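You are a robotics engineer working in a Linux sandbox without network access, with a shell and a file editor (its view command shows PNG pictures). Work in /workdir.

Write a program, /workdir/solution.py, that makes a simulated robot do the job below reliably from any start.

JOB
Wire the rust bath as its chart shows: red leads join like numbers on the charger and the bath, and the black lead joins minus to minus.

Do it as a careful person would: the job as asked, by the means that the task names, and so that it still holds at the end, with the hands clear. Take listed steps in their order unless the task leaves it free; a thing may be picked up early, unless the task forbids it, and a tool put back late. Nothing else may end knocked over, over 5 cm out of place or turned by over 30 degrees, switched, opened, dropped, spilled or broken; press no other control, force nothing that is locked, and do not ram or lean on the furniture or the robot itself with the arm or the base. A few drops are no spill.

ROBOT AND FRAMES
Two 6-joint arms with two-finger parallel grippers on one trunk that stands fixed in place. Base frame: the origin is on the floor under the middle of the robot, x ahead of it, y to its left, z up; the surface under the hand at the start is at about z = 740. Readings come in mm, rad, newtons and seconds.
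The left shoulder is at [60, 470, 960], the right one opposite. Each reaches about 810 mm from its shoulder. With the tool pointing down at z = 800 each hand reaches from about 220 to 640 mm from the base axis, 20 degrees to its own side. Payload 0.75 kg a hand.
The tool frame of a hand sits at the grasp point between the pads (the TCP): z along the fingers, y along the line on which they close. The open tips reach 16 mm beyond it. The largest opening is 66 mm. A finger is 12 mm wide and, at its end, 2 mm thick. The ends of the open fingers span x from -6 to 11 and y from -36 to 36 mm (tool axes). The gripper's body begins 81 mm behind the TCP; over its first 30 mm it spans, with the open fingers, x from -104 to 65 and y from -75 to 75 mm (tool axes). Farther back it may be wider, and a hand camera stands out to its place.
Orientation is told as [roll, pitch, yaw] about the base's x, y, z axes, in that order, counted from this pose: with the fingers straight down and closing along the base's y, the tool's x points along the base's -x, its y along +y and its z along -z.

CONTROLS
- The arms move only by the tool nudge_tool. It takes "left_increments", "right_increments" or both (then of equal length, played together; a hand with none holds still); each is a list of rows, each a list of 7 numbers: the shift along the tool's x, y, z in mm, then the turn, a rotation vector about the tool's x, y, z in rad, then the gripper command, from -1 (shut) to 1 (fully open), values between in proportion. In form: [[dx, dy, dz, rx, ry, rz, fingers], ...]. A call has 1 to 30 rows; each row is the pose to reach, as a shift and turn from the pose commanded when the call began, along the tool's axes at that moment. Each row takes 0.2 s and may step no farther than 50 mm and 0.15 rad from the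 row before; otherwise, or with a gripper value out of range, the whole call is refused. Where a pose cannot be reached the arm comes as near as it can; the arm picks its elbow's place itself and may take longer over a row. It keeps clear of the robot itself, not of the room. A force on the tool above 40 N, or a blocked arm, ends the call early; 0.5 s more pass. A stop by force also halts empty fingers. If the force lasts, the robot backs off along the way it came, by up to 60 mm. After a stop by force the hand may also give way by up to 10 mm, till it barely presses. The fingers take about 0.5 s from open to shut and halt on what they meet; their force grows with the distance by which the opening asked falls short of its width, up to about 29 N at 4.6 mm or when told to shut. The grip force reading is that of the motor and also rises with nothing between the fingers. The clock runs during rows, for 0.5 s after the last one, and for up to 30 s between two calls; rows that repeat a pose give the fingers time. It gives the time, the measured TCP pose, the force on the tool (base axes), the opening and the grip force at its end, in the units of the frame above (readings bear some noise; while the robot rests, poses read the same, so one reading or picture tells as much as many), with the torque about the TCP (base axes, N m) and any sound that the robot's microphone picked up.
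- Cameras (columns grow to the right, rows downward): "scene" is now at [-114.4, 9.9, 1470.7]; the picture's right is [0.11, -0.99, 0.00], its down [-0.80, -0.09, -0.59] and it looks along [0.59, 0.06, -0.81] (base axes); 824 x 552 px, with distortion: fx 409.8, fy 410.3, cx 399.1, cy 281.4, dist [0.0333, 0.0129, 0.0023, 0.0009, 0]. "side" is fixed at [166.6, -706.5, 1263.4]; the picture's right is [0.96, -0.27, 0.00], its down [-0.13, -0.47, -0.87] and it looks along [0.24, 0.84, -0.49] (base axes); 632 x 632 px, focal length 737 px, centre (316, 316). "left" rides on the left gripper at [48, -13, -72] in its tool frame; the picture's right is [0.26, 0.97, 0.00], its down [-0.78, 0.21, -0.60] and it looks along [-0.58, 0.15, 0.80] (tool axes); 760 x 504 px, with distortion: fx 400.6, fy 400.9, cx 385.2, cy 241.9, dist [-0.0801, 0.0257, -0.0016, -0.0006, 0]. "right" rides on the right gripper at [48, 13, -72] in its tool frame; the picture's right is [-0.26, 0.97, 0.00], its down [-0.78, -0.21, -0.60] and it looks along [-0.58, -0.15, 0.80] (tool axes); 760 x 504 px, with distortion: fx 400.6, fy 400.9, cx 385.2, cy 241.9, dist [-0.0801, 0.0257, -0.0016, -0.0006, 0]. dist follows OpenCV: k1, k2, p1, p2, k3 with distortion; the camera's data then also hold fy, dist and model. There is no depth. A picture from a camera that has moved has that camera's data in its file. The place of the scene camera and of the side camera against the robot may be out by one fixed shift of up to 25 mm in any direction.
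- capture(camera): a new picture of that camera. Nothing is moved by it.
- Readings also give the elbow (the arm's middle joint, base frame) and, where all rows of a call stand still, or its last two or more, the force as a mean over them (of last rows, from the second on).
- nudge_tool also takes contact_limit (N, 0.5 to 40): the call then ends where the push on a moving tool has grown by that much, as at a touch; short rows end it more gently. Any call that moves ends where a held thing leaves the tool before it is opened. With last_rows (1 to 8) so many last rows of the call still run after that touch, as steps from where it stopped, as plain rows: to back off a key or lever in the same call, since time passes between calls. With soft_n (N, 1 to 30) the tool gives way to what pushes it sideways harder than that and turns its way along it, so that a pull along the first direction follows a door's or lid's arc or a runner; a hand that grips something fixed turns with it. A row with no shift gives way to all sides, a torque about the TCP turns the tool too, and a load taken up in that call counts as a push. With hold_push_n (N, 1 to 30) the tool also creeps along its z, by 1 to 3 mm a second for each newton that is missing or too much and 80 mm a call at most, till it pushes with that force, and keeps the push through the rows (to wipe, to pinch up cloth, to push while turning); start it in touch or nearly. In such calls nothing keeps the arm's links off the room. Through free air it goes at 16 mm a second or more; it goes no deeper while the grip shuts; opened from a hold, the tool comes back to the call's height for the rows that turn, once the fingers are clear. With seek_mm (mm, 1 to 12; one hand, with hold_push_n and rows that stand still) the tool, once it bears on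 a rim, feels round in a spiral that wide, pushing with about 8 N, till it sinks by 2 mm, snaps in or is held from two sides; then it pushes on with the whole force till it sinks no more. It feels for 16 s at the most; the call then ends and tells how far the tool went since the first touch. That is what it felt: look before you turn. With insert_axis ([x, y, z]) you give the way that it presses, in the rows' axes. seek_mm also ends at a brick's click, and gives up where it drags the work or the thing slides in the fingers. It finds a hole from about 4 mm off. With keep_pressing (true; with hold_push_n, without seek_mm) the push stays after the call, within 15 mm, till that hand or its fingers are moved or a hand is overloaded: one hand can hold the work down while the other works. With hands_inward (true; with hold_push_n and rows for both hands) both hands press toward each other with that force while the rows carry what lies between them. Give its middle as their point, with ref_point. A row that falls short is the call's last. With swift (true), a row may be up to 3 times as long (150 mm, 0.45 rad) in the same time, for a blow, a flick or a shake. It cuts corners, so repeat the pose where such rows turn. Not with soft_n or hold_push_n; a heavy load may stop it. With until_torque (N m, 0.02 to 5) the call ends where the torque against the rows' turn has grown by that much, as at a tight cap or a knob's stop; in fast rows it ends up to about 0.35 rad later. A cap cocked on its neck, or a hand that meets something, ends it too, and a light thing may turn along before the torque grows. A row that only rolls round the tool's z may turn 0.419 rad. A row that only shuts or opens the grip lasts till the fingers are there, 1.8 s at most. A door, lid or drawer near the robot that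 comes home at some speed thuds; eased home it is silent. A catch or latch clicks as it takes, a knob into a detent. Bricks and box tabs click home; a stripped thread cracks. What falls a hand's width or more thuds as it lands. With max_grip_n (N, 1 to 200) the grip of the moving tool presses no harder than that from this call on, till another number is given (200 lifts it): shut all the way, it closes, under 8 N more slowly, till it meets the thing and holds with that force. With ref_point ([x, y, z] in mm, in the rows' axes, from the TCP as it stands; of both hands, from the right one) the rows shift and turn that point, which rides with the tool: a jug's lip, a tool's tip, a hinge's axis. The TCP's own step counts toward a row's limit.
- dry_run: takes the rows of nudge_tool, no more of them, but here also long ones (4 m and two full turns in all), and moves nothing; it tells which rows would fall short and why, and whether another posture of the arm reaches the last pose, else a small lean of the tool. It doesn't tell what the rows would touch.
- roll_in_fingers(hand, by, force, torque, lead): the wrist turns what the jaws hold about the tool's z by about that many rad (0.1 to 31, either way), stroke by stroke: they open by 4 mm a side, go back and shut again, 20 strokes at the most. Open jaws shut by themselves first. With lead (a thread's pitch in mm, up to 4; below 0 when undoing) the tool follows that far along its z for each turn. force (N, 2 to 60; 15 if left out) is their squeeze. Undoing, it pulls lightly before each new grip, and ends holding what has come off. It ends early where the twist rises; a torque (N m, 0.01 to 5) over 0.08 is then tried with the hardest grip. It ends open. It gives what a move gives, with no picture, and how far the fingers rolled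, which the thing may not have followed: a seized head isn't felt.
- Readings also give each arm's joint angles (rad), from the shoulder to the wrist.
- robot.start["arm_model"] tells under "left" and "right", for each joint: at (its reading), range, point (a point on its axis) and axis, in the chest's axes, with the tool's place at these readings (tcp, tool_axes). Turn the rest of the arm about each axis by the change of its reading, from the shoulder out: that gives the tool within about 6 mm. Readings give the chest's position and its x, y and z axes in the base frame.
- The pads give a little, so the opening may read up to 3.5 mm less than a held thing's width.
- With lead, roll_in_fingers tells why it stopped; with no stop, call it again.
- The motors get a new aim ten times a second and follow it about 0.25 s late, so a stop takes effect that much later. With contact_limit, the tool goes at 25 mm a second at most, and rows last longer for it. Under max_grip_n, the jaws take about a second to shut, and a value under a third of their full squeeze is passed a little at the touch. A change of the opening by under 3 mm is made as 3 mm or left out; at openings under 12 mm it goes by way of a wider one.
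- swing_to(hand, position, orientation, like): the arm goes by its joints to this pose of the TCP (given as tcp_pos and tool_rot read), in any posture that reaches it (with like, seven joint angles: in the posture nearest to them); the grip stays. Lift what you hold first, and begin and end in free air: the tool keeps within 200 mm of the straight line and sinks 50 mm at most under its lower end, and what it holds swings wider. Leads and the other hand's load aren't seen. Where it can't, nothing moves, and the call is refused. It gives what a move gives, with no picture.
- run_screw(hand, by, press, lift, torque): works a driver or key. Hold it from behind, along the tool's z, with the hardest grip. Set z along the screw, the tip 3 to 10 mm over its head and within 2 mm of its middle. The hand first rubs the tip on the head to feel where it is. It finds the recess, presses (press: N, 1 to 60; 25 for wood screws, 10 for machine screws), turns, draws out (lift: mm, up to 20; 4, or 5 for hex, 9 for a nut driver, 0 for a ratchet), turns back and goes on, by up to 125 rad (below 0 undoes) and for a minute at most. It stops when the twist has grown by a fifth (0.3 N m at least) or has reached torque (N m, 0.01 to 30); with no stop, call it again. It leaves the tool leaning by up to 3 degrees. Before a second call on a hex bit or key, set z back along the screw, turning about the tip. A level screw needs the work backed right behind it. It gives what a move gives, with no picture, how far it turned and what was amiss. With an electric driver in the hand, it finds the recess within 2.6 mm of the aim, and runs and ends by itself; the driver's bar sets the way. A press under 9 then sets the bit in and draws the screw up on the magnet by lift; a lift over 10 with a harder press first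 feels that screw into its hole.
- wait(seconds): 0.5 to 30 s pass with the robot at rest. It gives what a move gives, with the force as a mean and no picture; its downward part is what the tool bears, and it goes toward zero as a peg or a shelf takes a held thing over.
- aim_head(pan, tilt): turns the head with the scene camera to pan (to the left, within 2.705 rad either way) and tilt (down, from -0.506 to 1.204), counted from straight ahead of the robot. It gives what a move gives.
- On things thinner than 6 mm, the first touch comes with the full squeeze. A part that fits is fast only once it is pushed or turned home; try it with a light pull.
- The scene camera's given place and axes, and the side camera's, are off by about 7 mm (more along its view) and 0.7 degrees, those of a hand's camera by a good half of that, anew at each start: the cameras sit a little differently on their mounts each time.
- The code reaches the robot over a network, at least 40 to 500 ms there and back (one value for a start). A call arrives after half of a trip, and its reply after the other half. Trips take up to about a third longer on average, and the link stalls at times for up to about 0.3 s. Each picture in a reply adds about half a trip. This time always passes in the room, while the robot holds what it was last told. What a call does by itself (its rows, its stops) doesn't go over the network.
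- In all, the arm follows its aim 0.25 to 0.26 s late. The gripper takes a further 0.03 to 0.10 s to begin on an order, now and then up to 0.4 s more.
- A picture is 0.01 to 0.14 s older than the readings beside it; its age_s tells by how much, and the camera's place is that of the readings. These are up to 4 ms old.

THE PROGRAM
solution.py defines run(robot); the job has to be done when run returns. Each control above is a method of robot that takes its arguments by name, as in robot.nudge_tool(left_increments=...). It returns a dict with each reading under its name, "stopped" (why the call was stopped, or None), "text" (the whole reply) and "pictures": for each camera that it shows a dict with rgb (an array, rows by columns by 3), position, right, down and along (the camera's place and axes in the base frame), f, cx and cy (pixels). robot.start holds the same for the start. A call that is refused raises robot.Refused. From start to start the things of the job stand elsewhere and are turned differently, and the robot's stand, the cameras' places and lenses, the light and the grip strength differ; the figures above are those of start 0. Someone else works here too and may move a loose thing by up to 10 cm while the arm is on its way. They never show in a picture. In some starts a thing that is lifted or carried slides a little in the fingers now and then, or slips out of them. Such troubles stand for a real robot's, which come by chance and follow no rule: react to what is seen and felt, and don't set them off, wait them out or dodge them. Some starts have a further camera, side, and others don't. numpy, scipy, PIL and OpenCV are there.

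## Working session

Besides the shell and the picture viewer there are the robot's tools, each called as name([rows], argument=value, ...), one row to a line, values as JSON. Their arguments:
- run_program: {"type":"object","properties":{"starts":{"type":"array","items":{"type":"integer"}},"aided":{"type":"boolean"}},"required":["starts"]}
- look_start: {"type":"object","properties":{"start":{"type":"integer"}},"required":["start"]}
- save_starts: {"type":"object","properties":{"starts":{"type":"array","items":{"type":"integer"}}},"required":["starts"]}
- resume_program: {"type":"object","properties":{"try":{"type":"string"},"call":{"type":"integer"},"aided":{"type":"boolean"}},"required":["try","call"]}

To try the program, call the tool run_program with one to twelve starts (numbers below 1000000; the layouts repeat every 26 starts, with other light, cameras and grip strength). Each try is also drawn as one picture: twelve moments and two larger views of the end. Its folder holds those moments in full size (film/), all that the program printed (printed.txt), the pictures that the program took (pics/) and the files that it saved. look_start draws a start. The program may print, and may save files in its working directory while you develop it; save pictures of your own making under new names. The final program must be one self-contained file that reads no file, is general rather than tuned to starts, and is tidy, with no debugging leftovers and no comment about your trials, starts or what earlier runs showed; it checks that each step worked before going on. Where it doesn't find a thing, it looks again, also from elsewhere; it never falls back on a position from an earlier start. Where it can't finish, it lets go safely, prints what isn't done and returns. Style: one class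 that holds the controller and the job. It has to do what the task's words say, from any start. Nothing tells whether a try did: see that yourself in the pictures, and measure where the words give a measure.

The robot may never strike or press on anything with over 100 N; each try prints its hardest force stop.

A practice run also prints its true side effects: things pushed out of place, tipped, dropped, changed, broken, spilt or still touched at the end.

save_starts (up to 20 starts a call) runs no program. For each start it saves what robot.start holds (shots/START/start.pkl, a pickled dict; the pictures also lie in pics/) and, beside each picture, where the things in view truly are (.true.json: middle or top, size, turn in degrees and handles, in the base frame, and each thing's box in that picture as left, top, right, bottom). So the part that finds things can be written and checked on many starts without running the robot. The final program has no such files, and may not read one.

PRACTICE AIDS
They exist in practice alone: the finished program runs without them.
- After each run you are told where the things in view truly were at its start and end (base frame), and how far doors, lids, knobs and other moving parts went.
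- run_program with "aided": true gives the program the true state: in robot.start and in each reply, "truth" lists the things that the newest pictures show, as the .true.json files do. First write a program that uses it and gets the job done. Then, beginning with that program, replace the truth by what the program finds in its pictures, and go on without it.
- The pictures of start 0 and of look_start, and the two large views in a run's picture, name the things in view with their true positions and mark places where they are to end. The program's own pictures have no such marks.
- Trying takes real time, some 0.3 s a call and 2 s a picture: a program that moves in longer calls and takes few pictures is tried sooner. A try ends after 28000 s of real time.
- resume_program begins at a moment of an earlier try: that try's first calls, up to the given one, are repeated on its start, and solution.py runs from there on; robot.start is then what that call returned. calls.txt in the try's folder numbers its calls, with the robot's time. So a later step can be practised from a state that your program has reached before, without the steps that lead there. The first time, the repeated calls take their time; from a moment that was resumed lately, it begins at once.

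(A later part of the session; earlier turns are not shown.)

run_program(starts=[0,6,20,3,1,7], aided=true)

```text
start 0: the program crashed; ended at 0 s after 0 calls; force stops 0; side effects: none; picture: runs/024_start0/film.png
truly, at the start (base frame, mm): red lead middle [229.0, 30.0, 743.0]; red banana plug middle [233.0, 299.0, 747.0], turned 178.0 degrees; red banana plug middle [225.0, -239.0, 747.0], turned 177.0 degrees; red lead middle [272.0, 58.0, 743.0]; red banana plug middle [269.0, 327.0, 747.0], turned 179.0 degrees; red banana plug middle [276.0, -211.0, 747.0], turned 179.0 degrees; red lead middle [352.0, 27.0, 743.0]; red banana plug middle [352.0, 296.0, 747.0], turned -180.0 degrees; red banana plug middle [352.0, -242.0, 747.0], turned 180.0 degrees; red lead middle [417.0, 65.0, 743.0]; red banana plug middle [427.0, 333.0, 747.0], turned 176.0 degrees; red banana plug middle [406.0, -204.0, 747.0], turned 176.0 degrees; black lead middle [319.0, 6.0, 743.0]; black banana plug middle [316.0, 275.0, 747.0], turned 179.0 degrees; black banana plug middle [322.0, -263.0, 747.0], turned 179.0 degrees; grey rust bath middle [516.0, -92.0, 793.0], turned -90.0 degrees
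truly, at the end (base frame, mm): red lead middle [229.0, 30.0, 743.0]; red banana plug middle [233.0, 299.0, 747.0], turned 178.0 degrees; red banana plug middle [225.0, -239.0, 747.0], turned 177.0 degrees; red lead middle [272.0, 58.0, 743.0]; red banana plug middle [269.0, 327.0, 747.0], turned 179.0 degrees; red banana plug middle [276.0, -211.0, 747.0], turned 179.0 degrees; red lead middle [352.0, 27.0, 743.0]; red banana plug middle [352.0, 296.0, 747.0], turned -180.0 degrees; red banana plug middle [352.0, -242.0, 747.0], turned 180.0 degrees; red lead middle [417.0, 65.0, 743.0]; red banana plug middle [427.0, 333.0, 747.0], turned 176.0 degrees; red banana plug middle [406.0, -204.0, 747.0], turned 176.0 degrees; black lead middle [319.0, 6.0, 743.0]; black banana plug middle [316.0, 275.0, 747.0], turned 179.0 degrees; black banana plug middle [322.0, -263.0, 747.0], turned 179.0 degrees; grey rust bath middle [516.0, -92.0, 793.0], turned -90.0 degrees
Traceback (most recent call last):
  File "solution.py", line 1374, in run
    try: Wiring(_Robot(robot)).run()
         ~~~~~~~~~~~~~~~~~~~~~~~~~^^
  File "solution.py", line 1266, in run
    self.survey()
    ~~~~~~~~~~~^^
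  File "solution.py", line 1340, in g
    _S.w = self; L(name, *map(_s, a)); _S.depth += 1
                 ~^^^^^^^^^^^^^^^^^^^
  File "solution.py", line 1285, in L
    def L(*a): print(" " * _S.depth + " ".join(str(x) for x in a), file=_log, flush=True)
               ~~~~~^^^^^^^^^^^^^^^^^^^^^^^^^^^^^^^^^^^^^^^^^^^^^^^^^^^^^^^^^^^^^^^^^^^^^
TypeError: print() got an unexpected keyword argument 'file'

During handling of the above exception, another exception occurred:

Traceback (most recent call last):
  File "solution.py", line 1376, in run
    except Exception: L(_tb.format_exc()); _print(_tb.format_exc()[-300:])
                      ~^^^^^^^^^^^^^^^^^^
  File "solution.py", line 1285, in L
    def L(*a): print(" " * _S.depth + " ".join(str(x) for x in a), file=_log, flush=True)
               ~~~~~^^^^^^^^^^^^^^^^^^^^^^^^^^^^^^^^^^^^^^^^^^^^^^^^^^^^^^^^^^^^^^^^^^^^^
TypeError: print() got an unexpected keyword argument 'file'

start 6: the program crashed; ended at 0 s after 0 calls; force stops 0; side effects: none; picture: runs/024_start6/film.png
truly, at the start (base frame, mm): red lead middle [238.0, -7.0, 743.0]; red banana plug middle [240.0, 262.0, 747.0], turned 178.0 degrees; red banana plug middle [236.0, -276.0, 747.0], turned 178.0 degrees; red lead middle [280.0, -34.0, 743.0]; red banana plug middle [274.0, 235.0, 747.0], turned 180.0 degrees; red banana plug middle [286.0, -303.0, 747.0], turned 179.0 degrees; red lead middle [352.0, -23.0, 743.0]; red banana plug middle [352.0, 246.0, 747.0], turned -180.0 degrees; red banana plug middle [352.0, -292.0, 747.0], turned 180.0 degrees; red lead middle [422.0, -28.0, 743.0]; red banana plug middle [431.0, 241.0, 747.0], turned 177.0 degrees; red banana plug middle [413.0, -297.0, 747.0], turned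 176.0 degrees; black lead middle [319.0, -20.0, 743.0]; black banana plug middle [319.0, 249.0, 747.0], turned -180.0 degrees; black banana plug middle [319.0, -289.0, 747.0], turned 180.0 degrees; blue charger middle [533.0, 120.0, 780.0], turned -90.0 degrees
truly, at the end (base frame, mm): red lead middle [238.0, -7.0, 743.0]; red banana plug middle [240.0, 262.0, 747.0], turned 178.0 degrees; red banana plug middle [236.0, -276.0, 747.0], turned 178.0 degrees; red lead middle [280.0, -34.0, 743.0]; red banana plug middle [274.0, 235.0, 747.0], turned 180.0 degrees; red banana plug middle [286.0, -303.0, 747.0], turned 179.0 degrees; red lead middle [352.0, -23.0, 743.0]; red banana plug middle [352.0, 246.0, 747.0], turned -180.0 degrees; red banana plug middle [352.0, -292.0, 747.0], turned 180.0 degrees; red lead middle [422.0, -28.0, 743.0]; red banana plug middle [431.0, 241.0, 747.0], turned 177.0 degrees; red banana plug middle [413.0, -297.0, 747.0], turned 176.0 degrees; black lead middle [319.0, -20.0, 743.0]; black banana plug middle [319.0, 249.0, 747.0], turned -180.0 degrees; black banana plug middle [319.0, -289.0, 747.0], turned 180.0 degrees; blue charger middle [533.0, 120.0, 780.0], turned -90.0 degrees
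Traceback (most recent call last):
  File "solution.py", line 1374, in run
    try: Wiring(_Robot(robot)).run()
         ~~~~~~~~~~~~~~~~~~~~~~~~~^^
  File "solution.py", line 1266, in run
    self.survey()
    ~~~~~~~~~~~^^
  File "solution.py", line 1340, in g
    _S.w = self; L(name, *map(_s, a)); _S.depth += 1
                 ~^^^^^^^^^^^^^^^^^^^
  File "solution.py", line 1285, in L
    def L(*a): print(" " * _S.depth + " ".join(str(x) for x in a), file=_log, flush=True)
               ~~~~~^^^^^^^^^^^^^^^^^^^^^^^^^^^^^^^^^^^^^^^^^^^^^^^^^^^^^^^^^^^^^^^^^^^^^
TypeError: print() got an unexpected keyword argument 'file'

During handling of the above exception, another exception occurred:

Traceback (most recent call last):
  File "solution.py", line 1376, in run
    except Exception: L(_tb.format_exc()); _print(_tb.format_exc()[-300:])
                      ~^^^^^^^^^^^^^^^^^^
  File "solution.py", line 1285, in L
    def L(*a): print(" " * _S.depth + " ".join(str(x) for x in a), file=_log, flush=True)
               ~~~~~^^^^^^^^^^^^^^^^^^^^^^^^^^^^^^^^^^^^^^^^^^^^^^^^^^^^^^^^^^^^^^^^^^^^^
TypeError: print() got an unexpected keyword argument 'file'

start 20: the program crashed; ended at 0 s after 0 calls; force stops 0; side effects: none; picture: runs/024_start20/film.png
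truly, at the start (base frame, mm): red lead middle [275.0, 155.0, 743.0]; red banana plug middle [269.0, 424.0, 747.0], turned 180.0 degrees; red banana plug middle [281.0, -114.0, 747.0], turned 179.0 degrees; red lead middle [326.0, 141.0, 743.0]; red banana plug middle [323.0, 410.0, 747.0], turned 179.0 degrees; red banana plug middle [329.0, -128.0, 747.0], turned 179.0 degrees; red lead middle [462.0, 123.0, 743.0]; red banana plug middle [472.0, 397.0, 747.0], turned 167.0 degrees; red banana plug middle [494.0, -141.0, 747.0], turned 180.0 degrees; red lead middle [420.0, 124.0, 743.0]; red banana plug middle [416.0, 393.0, 747.0], turned -180.0 degrees; red banana plug middle [425.0, -145.0, 747.0], turned 179.0 degrees; black lead middle [363.0, 105.0, 743.0]; black banana plug middle [365.0, 374.0, 747.0], turned 178.0 degrees; black banana plug middle [362.0, -164.0, 747.0], turned 178.0 degrees; grey rust bath middle [551.0, 28.0, 793.0], turned -93.0 degrees
truly, at the end (base frame, mm): red lead middle [275.0, 155.0, 743.0]; red banana plug middle [269.0, 424.0, 747.0], turned 180.0 degrees; red banana plug middle [281.0, -114.0, 747.0], turned 179.0 degrees; red lead middle [326.0, 141.0, 743.0]; red banana plug middle [323.0, 410.0, 747.0], turned 179.0 degrees; red banana plug middle [329.0, -128.0, 747.0], turned 179.0 degrees; red lead middle [462.0, 123.0, 743.0]; red banana plug middle [472.0, 397.0, 747.0], turned 167.0 degrees; red banana plug middle [494.0, -141.0, 747.0], turned 180.0 degrees; red lead middle [420.0, 124.0, 743.0]; red banana plug middle [416.0, 393.0, 747.0], turned -180.0 degrees; red banana plug middle [425.0, -145.0, 747.0], turned 179.0 degrees; black lead middle [363.0, 105.0, 743.0]; black banana plug middle [365.0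, 374.0, 747.0], turned 178.0 degrees; black banana plug middle [362.0, -164.0, 747.0], turned 178.0 degrees; grey rust bath middle [551.0, 28.0, 793.0], turned -93.0 degrees
Traceback (most recent call last):
  File "solution.py", line 1374, in run
    try: Wiring(_Robot(robot)).run()
         ~~~~~~~~~~~~~~~~~~~~~~~~~^^
  File "solution.py", line 1266, in run
    self.survey()
    ~~~~~~~~~~~^^
  File "solution.py", line 1340, in g
    _S.w = self; L(name, *map(_s, a)); _S.depth += 1
                 ~^^^^^^^^^^^^^^^^^^^
  File "solution.py", line 1285, in L
    def L(*a): print(" " * _S.depth + " ".join(str(x) for x in a), file=_log, flush=True)
               ~~~~~^^^^^^^^^^^^^^^^^^^^^^^^^^^^^^^^^^^^^^^^^^^^^^^^^^^^^^^^^^^^^^^^^^^^^
TypeError: print() got an unexpected keyword argument 'file'

During handling of the above exception, another exception occurred:

Traceback (most recent call last):
  File "solution.py", line 1376, in run
    except Exception: L(_tb.format_exc()); _print(_tb.format_exc()[-300:])
                      ~^^^^^^^^^^^^^^^^^^
  File "solution.py", line 1285, in L
    def L(*a): print(" " * _S.depth + " ".join(str(x) for x in a), file=_log, flush=True)
               ~~~~~^^^^^^^^^^^^^^^^^^^^^^^^^^^^^^^^^^^^^^^^^^^^^^^^^^^^^^^^^^^^^^^^^^^^^
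TypeError: print() got an unexpected keyword argument 'file'

start 3: the program crashed; ended at 0 s after 0 calls; force stops 0; side effects: none; picture: runs/024_start3/film.png
truly, at the start (base frame, mm): red lead middle [286.0, 76.0, 743.0]; red banana plug middle [300.0, 344.0, 747.0], turned 176.0 degrees; red banana plug middle [272.0, -193.0, 747.0], turned 175.0 degrees; red lead middle [336.0, 75.0, 743.0]; red banana plug middle [336.0, 344.0, 747.0], turned -180.0 degrees; red banana plug middle [336.0, -194.0, 747.0], turned 180.0 degrees; red lead middle [402.0, 77.0, 743.0]; red banana plug middle [402.0, 346.0, 747.0], turned -180.0 degrees; red banana plug middle [402.0, -192.0, 747.0], turned 180.0 degrees; red lead middle [435.0, 85.0, 743.0]; red banana plug middle [435.0, 354.0, 747.0], turned -180.0 degrees; red banana plug middle [435.0, -184.0, 747.0], turned 180.0 degrees; black lead middle [369.0, 80.0, 743.0]; black banana plug middle [369.0, 349.0, 747.0], turned -180.0 degrees; black banana plug middle [369.0, -189.0, 747.0], turned 180.0 degrees; grey rust bath middle [545.0, -32.0, 793.0], turned -90.0 degrees
truly, at the end (base frame, mm): red lead middle [286.0, 76.0, 743.0]; red banana plug middle [300.0, 344.0, 747.0], turned 176.0 degrees; red banana plug middle [272.0, -193.0, 747.0], turned 175.0 degrees; red lead middle [336.0, 75.0, 743.0]; red banana plug middle [336.0, 344.0, 747.0], turned -180.0 degrees; red banana plug middle [336.0, -194.0, 747.0], turned 180.0 degrees; red lead middle [402.0, 77.0, 743.0]; red banana plug middle [402.0, 346.0, 747.0], turned -180.0 degrees; red banana plug middle [402.0, -192.0, 747.0], turned 180.0 degrees; red lead middle [435.0, 85.0, 743.0]; red banana plug middle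 [435.0, 354.0, 747.0], turned -180.0 degrees; red banana plug middle [435.0, -184.0, 747.0], turned 180.0 degrees; black lead middle [369.0, 80.0, 743.0]; black banana plug middle [369.0, 349.0, 747.0], turned -180.0 degrees; black banana plug middle [369.0, -189.0, 747.0], turned 180.0 degrees; grey rust bath middle [545.0, -32.0, 793.0], turned -90.0 degrees
Traceback (most recent call last):
  File "solution.py", line 1374, in run
    try: Wiring(_Robot(robot)).run()
         ~~~~~~~~~~~~~~~~~~~~~~~~~^^
  File "solution.py", line 1266, in run
    self.survey()
    ~~~~~~~~~~~^^
  File "solution.py", line 1340, in g
    _S.w = self; L(name, *map(_s, a)); _S.depth += 1
                 ~^^^^^^^^^^^^^^^^^^^
  File "solution.py", line 1285, in L
    def L(*a): print(" " * _S.depth + " ".join(str(x) for x in a), file=_log, flush=True)
               ~~~~~^^^^^^^^^^^^^^^^^^^^^^^^^^^^^^^^^^^^^^^^^^^^^^^^^^^^^^^^^^^^^^^^^^^^^
TypeError: print() got an unexpected keyword argument 'file'

During handling of the above exception, another exception occurred:

Traceback (most recent call last):
  File "solution.py", line 1376, in run
    except Exception: L(_tb.format_exc()); _print(_tb.format_exc()[-300:])
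                      ~^^^^^^^^^^^^^^^^^^
  File "solution.py", line 1285, in L
    def L(*a): print(" " * _S.depth + " ".join(str(x) for x in a), file=_log, flush=True)
               ~~~~~^^^^^^^^^^^^^^^^^^^^^^^^^^^^^^^^^^^^^^^^^^^^^^^^^^^^^^^^^^^^^^^^^^^^^
TypeError: print() got an unexpected keyword argument 'file'

start 1: the program crashed; ended at 0 s after 0 calls; force stops 0; side effects: none; picture: runs/024_start1/film.png
truly, at the start (base frame, mm): red lead middle [280.0, 95.0, 743.0]; red banana plug middle [287.0, 364.0, 747.0], turned 177.0 degrees; red banana plug middle [273.0, -174.0, 747.0], turned 177.0 degrees; red lead middle [335.0, 100.0, 743.0]; red banana plug middle [333.0, 369.0, 747.0], turned 179.0 degrees; red banana plug middle [337.0, -169.0, 747.0], turned 179.0 degrees; red lead middle [402.0, 127.0, 743.0]; red banana plug middle [402.0, 396.0, 747.0], turned -180.0 degrees; red banana plug middle [402.0, -142.0, 747.0], turned 180.0 degrees; red lead middle [442.0, 127.0, 743.0]; red banana plug middle [444.0, 396.0, 747.0], turned 178.0 degrees; red banana plug middle [441.0, -142.0, 747.0], turned 178.0 degrees; black lead middle [369.0, 130.0, 743.0]; black banana plug middle [369.0, 399.0, 747.0], turned -180.0 degrees; black banana plug middle [369.0, -139.0, 747.0], turned 180.0 degrees; grey rust bath middle [556.0, 21.0, 793.0], turned -92.0 degrees
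truly, at the end (base frame, mm): red lead middle [280.0, 95.0, 743.0]; red banana plug middle [287.0, 364.0, 747.0], turned 177.0 degrees; red banana plug middle [273.0, -174.0, 747.0], turned 177.0 degrees; red lead middle [335.0, 100.0, 743.0]; red banana plug middle [333.0, 369.0, 747.0], turned 179.0 degrees; red banana plug middle [337.0, -169.0, 747.0], turned 179.0 degrees; red lead middle [402.0, 127.0, 743.0]; red banana plug middle [402.0, 396.0, 747.0], turned -180.0 degrees; red banana plug middle [402.0, -142.0, 747.0], turned 180.0 degrees; red lead middle [442.0, 127.0, 743.0]; red banana plug middle [444.0, 396.0, 747.0], turned 178.0 degrees; red banana plug middle [441.0, -142.0, 747.0], turned 178.0 degrees; black lead middle [369.0, 130.0, 743.0]; black banana plug middle [369.0, 399.0, 747.0], turned -180.0 degrees; black banana plug middle [369.0, -139.0, 747.0], turned 180.0 degrees; grey rust bath middle [556.0, 21.0, 793.0], turned -92.0 degrees
Traceback (most recent call last):
  File "solution.py", line 1374, in run
    try: Wiring(_Robot(robot)).run()
         ~~~~~~~~~~~~~~~~~~~~~~~~~^^
  File "solution.py", line 1266, in run
    self.survey()
    ~~~~~~~~~~~^^
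  File "solution.py", line 1340, in g
    _S.w = self; L(name, *map(_s, a)); _S.depth += 1
                 ~^^^^^^^^^^^^^^^^^^^
  File "solution.py", line 1285, in L
    def L(*a): print(" " * _S.depth + " ".join(str(x) for x in a), file=_log, flush=True)
               ~~~~~^^^^^^^^^^^^^^^^^^^^^^^^^^^^^^^^^^^^^^^^^^^^^^^^^^^^^^^^^^^^^^^^^^^^^
TypeError: print() got an unexpected keyword argument 'file'

During handling of the above exception, another exception occurred:

Traceback (most recent call last):
  File "solution.py", line 1376, in run
    except Exception: L(_tb.format_exc()); _print(_tb.format_exc()[-300:])
                      ~^^^^^^^^^^^^^^^^^^
  File "solution.py", line 1285, in L
    def L(*a): print(" " * _S.depth + " ".join(str(x) for x in a), file=_log, flush=True)
               ~~~~~^^^^^^^^^^^^^^^^^^^^^^^^^^^^^^^^^^^^^^^^^^^^^^^^^^^^^^^^^^^^^^^^^^^^^
TypeError: print() got an unexpected keyword argument 'file'

start 7: the program crashed; ended at 0 s after 0 calls; force stops 0; side effects: none; picture: runs/024_start7/film.png
truly, at the start (base frame, mm): red lead middle [302.0, 92.0, 743.0]; red banana plug middle [298.0, 361.0, 747.0], turned 180.0 degrees; red banana plug middle [306.0, -177.0, 747.0], turned 179.0 degrees; red lead middle [336.0, 75.0, 743.0]; red banana plug middle [336.0, 344.0, 747.0], turned -180.0 degrees; red banana plug middle [336.0, -194.0, 747.0], turned 180.0 degrees; red lead middle [402.0, 77.0, 743.0]; red banana plug middle [402.0, 346.0, 747.0], turned -180.0 degrees; red banana plug middle [402.0, -192.0, 747.0], turned 180.0 degrees; red lead middle [476.0, 120.0, 743.0]; red banana plug middle [493.0, 388.0, 748.0], turned 111.0 degrees; red banana plug middle [459.0, -148.0, 747.0], turned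 175.0 degrees; black lead middle [368.0, 67.0, 743.0]; black banana plug middle [367.0, 336.0, 747.0], turned 179.0 degrees; black banana plug middle [369.0, -202.0, 747.0], turned 178.0 degrees; blue charger middle [547.0, 225.0, 780.0], turned -85.0 degrees
truly, at the end (base frame, mm): red lead middle [302.0, 92.0, 743.0]; red banana plug middle [298.0, 361.0, 747.0], turned 180.0 degrees; red banana plug middle [306.0, -177.0, 747.0], turned 179.0 degrees; red lead middle [336.0, 75.0, 743.0]; red banana plug middle [336.0, 344.0, 747.0], turned -180.0 degrees; red banana plug middle [336.0, -194.0, 747.0], turned 180.0 degrees; red lead middle [402.0, 77.0, 743.0]; red banana plug middle [402.0, 346.0, 747.0], turned -180.0 degrees; red banana plug middle [402.0, -192.0, 747.0], turned 180.0 degrees; red lead middle [476.0, 120.0, 743.0]; red banana plug middle [493.0, 388.0, 748.0], turned 111.0 degrees; red banana plug middle [459.0, -148.0, 747.0], turned 175.0 degrees; black lead middle [368.0, 67.0, 743.0]; black banana plug middle [367.0, 336.0, 747.0], turned 179.0 degrees; black banana plug middle [369.0, -202.0, 747.0], turned 178.0 degrees; blue charger middle [547.0, 225.0, 780.0], turned -85.0 degrees
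Traceback (most recent call last):
  File "solution.py", line 1374, in run
    try: Wiring(_Robot(robot)).run()
         ~~~~~~~~~~~~~~~~~~~~~~~~~^^
  File "solution.py", line 1266, in run
    self.survey()
    ~~~~~~~~~~~^^
  File "solution.py", line 1340, in g
    _S.w = self; L(name, *map(_s, a)); _S.depth += 1
                 ~^^^^^^^^^^^^^^^^^^^
  File "solution.py", line 1285, in L
    def L(*a): print(" " * _S.depth + " ".join(str(x) for x in a), file=_log, flush=True)
               ~~~~~^^^^^^^^^^^^^^^^^^^^^^^^^^^^^^^^^^^^^^^^^^^^^^^^^^^^^^^^^^^^^^^^^^^^^
TypeError: print() got an unexpected keyword argument 'file'

During handling of the above exception, another exception occurred:

Traceback (most recent call last):
  File "solution.py", line 1376, in run
    except Exception: L(_tb.format_exc()); _print(_tb.format_exc()[-300:])
                      ~^^^^^^^^^^^^^^^^^^
  File "solution.py", line 1285, in L
    def L(*a): print(" " * _S.depth + " ".join(str(x) for x in a), file=_log, flush=True)
               ~~~~~^^^^^^^^^^^^^^^^^^^^^^^^^^^^^^^^^^^^^^^^^^^^^^^^^^^^^^^^^^^^^^^^^^^^^
TypeError: print() got an unexpected keyword argument 'file'
```

```bash
cd /workdir && python3 ev.py 024 40
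```

```text
== runs/024_start0

== runs/024_start1

== runs/024_start20

== runs/024_start3

== runs/024_start6

== runs/024_start7
```

```bash
cd /workdir && ls && wc -l vis.py dev.py geo.py ctl.py debug.py build.py && cat debug.py build.py
```

```text
an1.py
an2.py
an3.py
an4.py
an5.py
an6.py
base.py
build.py
cal_f.py
camlib.py
ctl.py
ctl_v1.py
ctl_v2.py
dbg.py
debug.py
dev.py
devfits.pkl
ds.py
e1.py
e10.py
e11.py
e2.py
e3.py
e4.py
e5.py
e6.py
e7.py
e8.py
e9.py
edit.py
ev.py
geo.py
kin.py
layouts.pkl
lg.sh
lib.py
montage.py
mounts.pkl
ov.py
pics
prep.py
pushes.py
rep.py
runs
shots
showrun.py
solution.py
start0
t0.py
t1.py
t2.py
t3.py
t4.py
t5.py
t6.py
t7.py
v
vis.py
x0.py
x1.py
xb.sh
  311 vis.py
  122 dev.py
   70 geo.py
  771 ctl.py
  100 debug.py
    6 build.py
 1380 total


# ======== development only ========
import time as _time, pickle as _pickle, traceback as _tb
from PIL import Image as _Image, ImageDraw as _Draw
np.set_printoptions(precision=1, suppress=True, linewidth=250)
_log = open("log.txt", "w"); _views = []; _S = Bag(depth=0, n=0, truth=None, w=None)
def L(*a): print(" " * _S.depth + " ".join(str(x) for x in a), file=_log, flush=True)
def _s(v):
    if isinstance(v, Bag):
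        if hasattr(v, "name"): return v.name
        if hasattr(v, "rgb"): return "view"
        if hasattr(v, "colour"): return "plug%s%s" % ("RGK"[v.colour], v.p[:2].round())
        return "bag"
    if isinstance(v, np.ndarray):
        if v.shape == (3, 3): return "R" + str(np.degrees(Rotation.from_matrix(v @ STRAIGHT_DOWN).as_euler("ZXY")).round())
        return str(v.round(2))
    if isinstance(v, (tuple, list)): return "(" + ",".join(_s(x) for x in v[:8]) + ")"
    if isinstance(v, float): return "%.2f" % v
    return str(v)
def _flush():
    while _views:
        n, v, fits = _views.pop()
        im = _Image.fromarray((255 * (v.rgb / 255.) ** .8).astype(np.uint8)); d = _Draw.Draw(im)
        for f in fits:
            for p, g, s in zip(f.px, f.good, f.shown):
                if s: d.rectangle([p[0] - .5, p[1] - .5, p[0] + .5, p[1] + .5], fill=(0, 255, 0) if g > .4 else (255, 0, 255))
        im.save("o%03d.jpg" % n, quality=88)
def _rec(name, pick):
    f = globals()[name]
    def g(view, *a, **k):
        r = f(view, *a, **k)
        if _views: _views[-1][2].extend(pick(r))
        if name == "find_device": L("  dev", a[0].name, r.p, np.degrees(turn_of(r.R @ a[2].T)), "d", r.p - a[1], "score %.2f" % r.score, [int(x) for x in r.discs.values()])
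        if name == "fit_held": L("  held", a[3], "%.2f %.2f" % (r.score, r.ends), r.p, "slant %.1f" % np.degrees(np.arctan2(r.axis[0], r.axis[2])))
        if name == "lying_plugs": L("  plugs", " ".join("%s%s%d/%d" % ("RGK"[p.colour], p.p.round().astype(int), p.paint * 100, p.edges * 100) for p in r if p.edges > .4))
        return r
    globals()[name] = g
_rec("find_device", lambda r: [r.fit]); _rec("lying_plugs", lambda r: [p.fit for p in r if p.edges > .45]); _rec("fit_held", lambda r: [r.fit])
_mv = make_view
def make_view(pic):
    _flush(); v = _mv(pic); _views.append((_S.n, v, [])); return v
class _Robot:
    def __init__(s, r): s.r = r; s.start = r.start; s.Refused = r.Refused
    def __getattr__(s, name):
        def f(**k):
            r = getattr(s.r, name)(**k); _S.n += 1
            if name == "capture":
                T = r.get("truth"); o = ""
                if T and k["camera"] != "scene":
                    p = _S.w.pose(k["camera"])[0]; P = [t for t in T if "plug" in t["name"]]
                    if P: t = min(P, key=lambda t: np.linalg.norm(t["centre"] - p)); o = "true %s tilt %s yaw %s" % (t["centre"], t["tilt"], t["yaw"])
                L("  #%d pic" % _S.n, k["camera"], o)
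            elif name == "nudge_tool":
                h = "left" if "left_increments" in k else "right"; opt = {a: b for a, b in k.items() if "incr" not in a and a != "insert_axis"}
                extra = [l.replace("the commanded pose is now the measured one", "RB").replace(" tool went since the first touch", "").replace("the force on the tool changed", "touch")[:110] for l in r["text"].split("\n") if l and not l.startswith(("left_", "right_", "time", "chest", "head ", "left joints allow", "right joints allow"))]
                L("  #%d t%.0f" % (_S.n, r["time_s"]), h[0], len(k[h + "_increments"]), _S.goal, "->", np.array(r[h + "_tcp_pos"]), "F", np.array(r[h + "_force"]).round(), "w", r[h + "_grip_width"], opt or "", extra or "")
            return r
        return f
def _trace(name):
    f = getattr(Wiring, name)
    def g(self, *a, **k):
        _S.w = self; L(name, *map(_s, a)); _S.depth += 1
        try:
            r = f(self, *a, **k)
            if name == "sound": L("= sounded", self.held.p)
            elif name == "survey": L("= stands", " ".join("%s%s:%.2f" % (d.name[0], n, self.stands(d, n)) for d in self.devices for n in d.filled), "loose", [_s(p) + "?" * (not p.seen) for p in self.plugs if not p.socket])
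            elif r is not None: L("=", _s(r))
            if name == "take": L("mount", [(m.p - m.told_p, round(m.quality, 2)) for m in self.mount.values()], "offset", list(self.offset.values()))
            return r
        except Mishap as m:
            L("!!", m); raise
        finally: _S.depth -= 1
    setattr(Wiring, name, g)
for _n in "advance survey next_step take lay insert shift spot sound lower recover press search rake regrip put_back sweep".split():
    if hasattr(Wiring, _n): _trace(_n)
def _goal(name):
    f = getattr(Wiring, name)
    def g(self, hand, p, R, *a, **k):
        _S.goal = "%s%s%s" % (name[0], p, " F%d" % k["push"] if k.get("push") else ""); r = f(self, hand, p, R, *a, **k); _S.goal = ""; return r
    setattr(Wiring, name, g)
_S.goal = ""; _goal("move"); _goal("creep")
_print = print; LIMIT = 4; _S.mishaps = 0
class _Enough(Exception): pass
def print(*a):
    L(*a)
    if str(a[0]).startswith("lead "):
        _S.mishaps += 1
        if _S.mishaps > LIMIT: raise _Enough()
    if str(a[0]).startswith(("not wired", "all five")): _print(*a, "mishaps", _S.mishaps)
_sg = Wiring.set_grip
def _set_grip(self, hand, width):
    if width == 26. and "truth" in self.robot.start: L("gap"); self.look(hand); L("= 0 ")
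    _sg(self, hand, width)
Wiring.set_grip = _set_grip
def run(robot):
    try: Wiring(_Robot(robot)).run()
    except _Enough: _print("gave up")
    except Exception: L(_tb.format_exc()); _print(_tb.format_exc()[-300:])
    _flush()
import sys
parts=[open('vis.py').read(), open('dev.py').read().replace('from vis import *\n\n\n',''), open('geo.py').read(), open('ctl.py').read()]
s='\n\n'.join(p.strip('\n')+'\n' for p in parts)
open('lib.py','w').write(s)
extra=''.join('\n'+a+'\n' for a in sys.argv[1:] if a!='final')
open('solution.py','w').write(s+(open('debug.py').read()+extra if 'final' not in sys.argv else ''))
```

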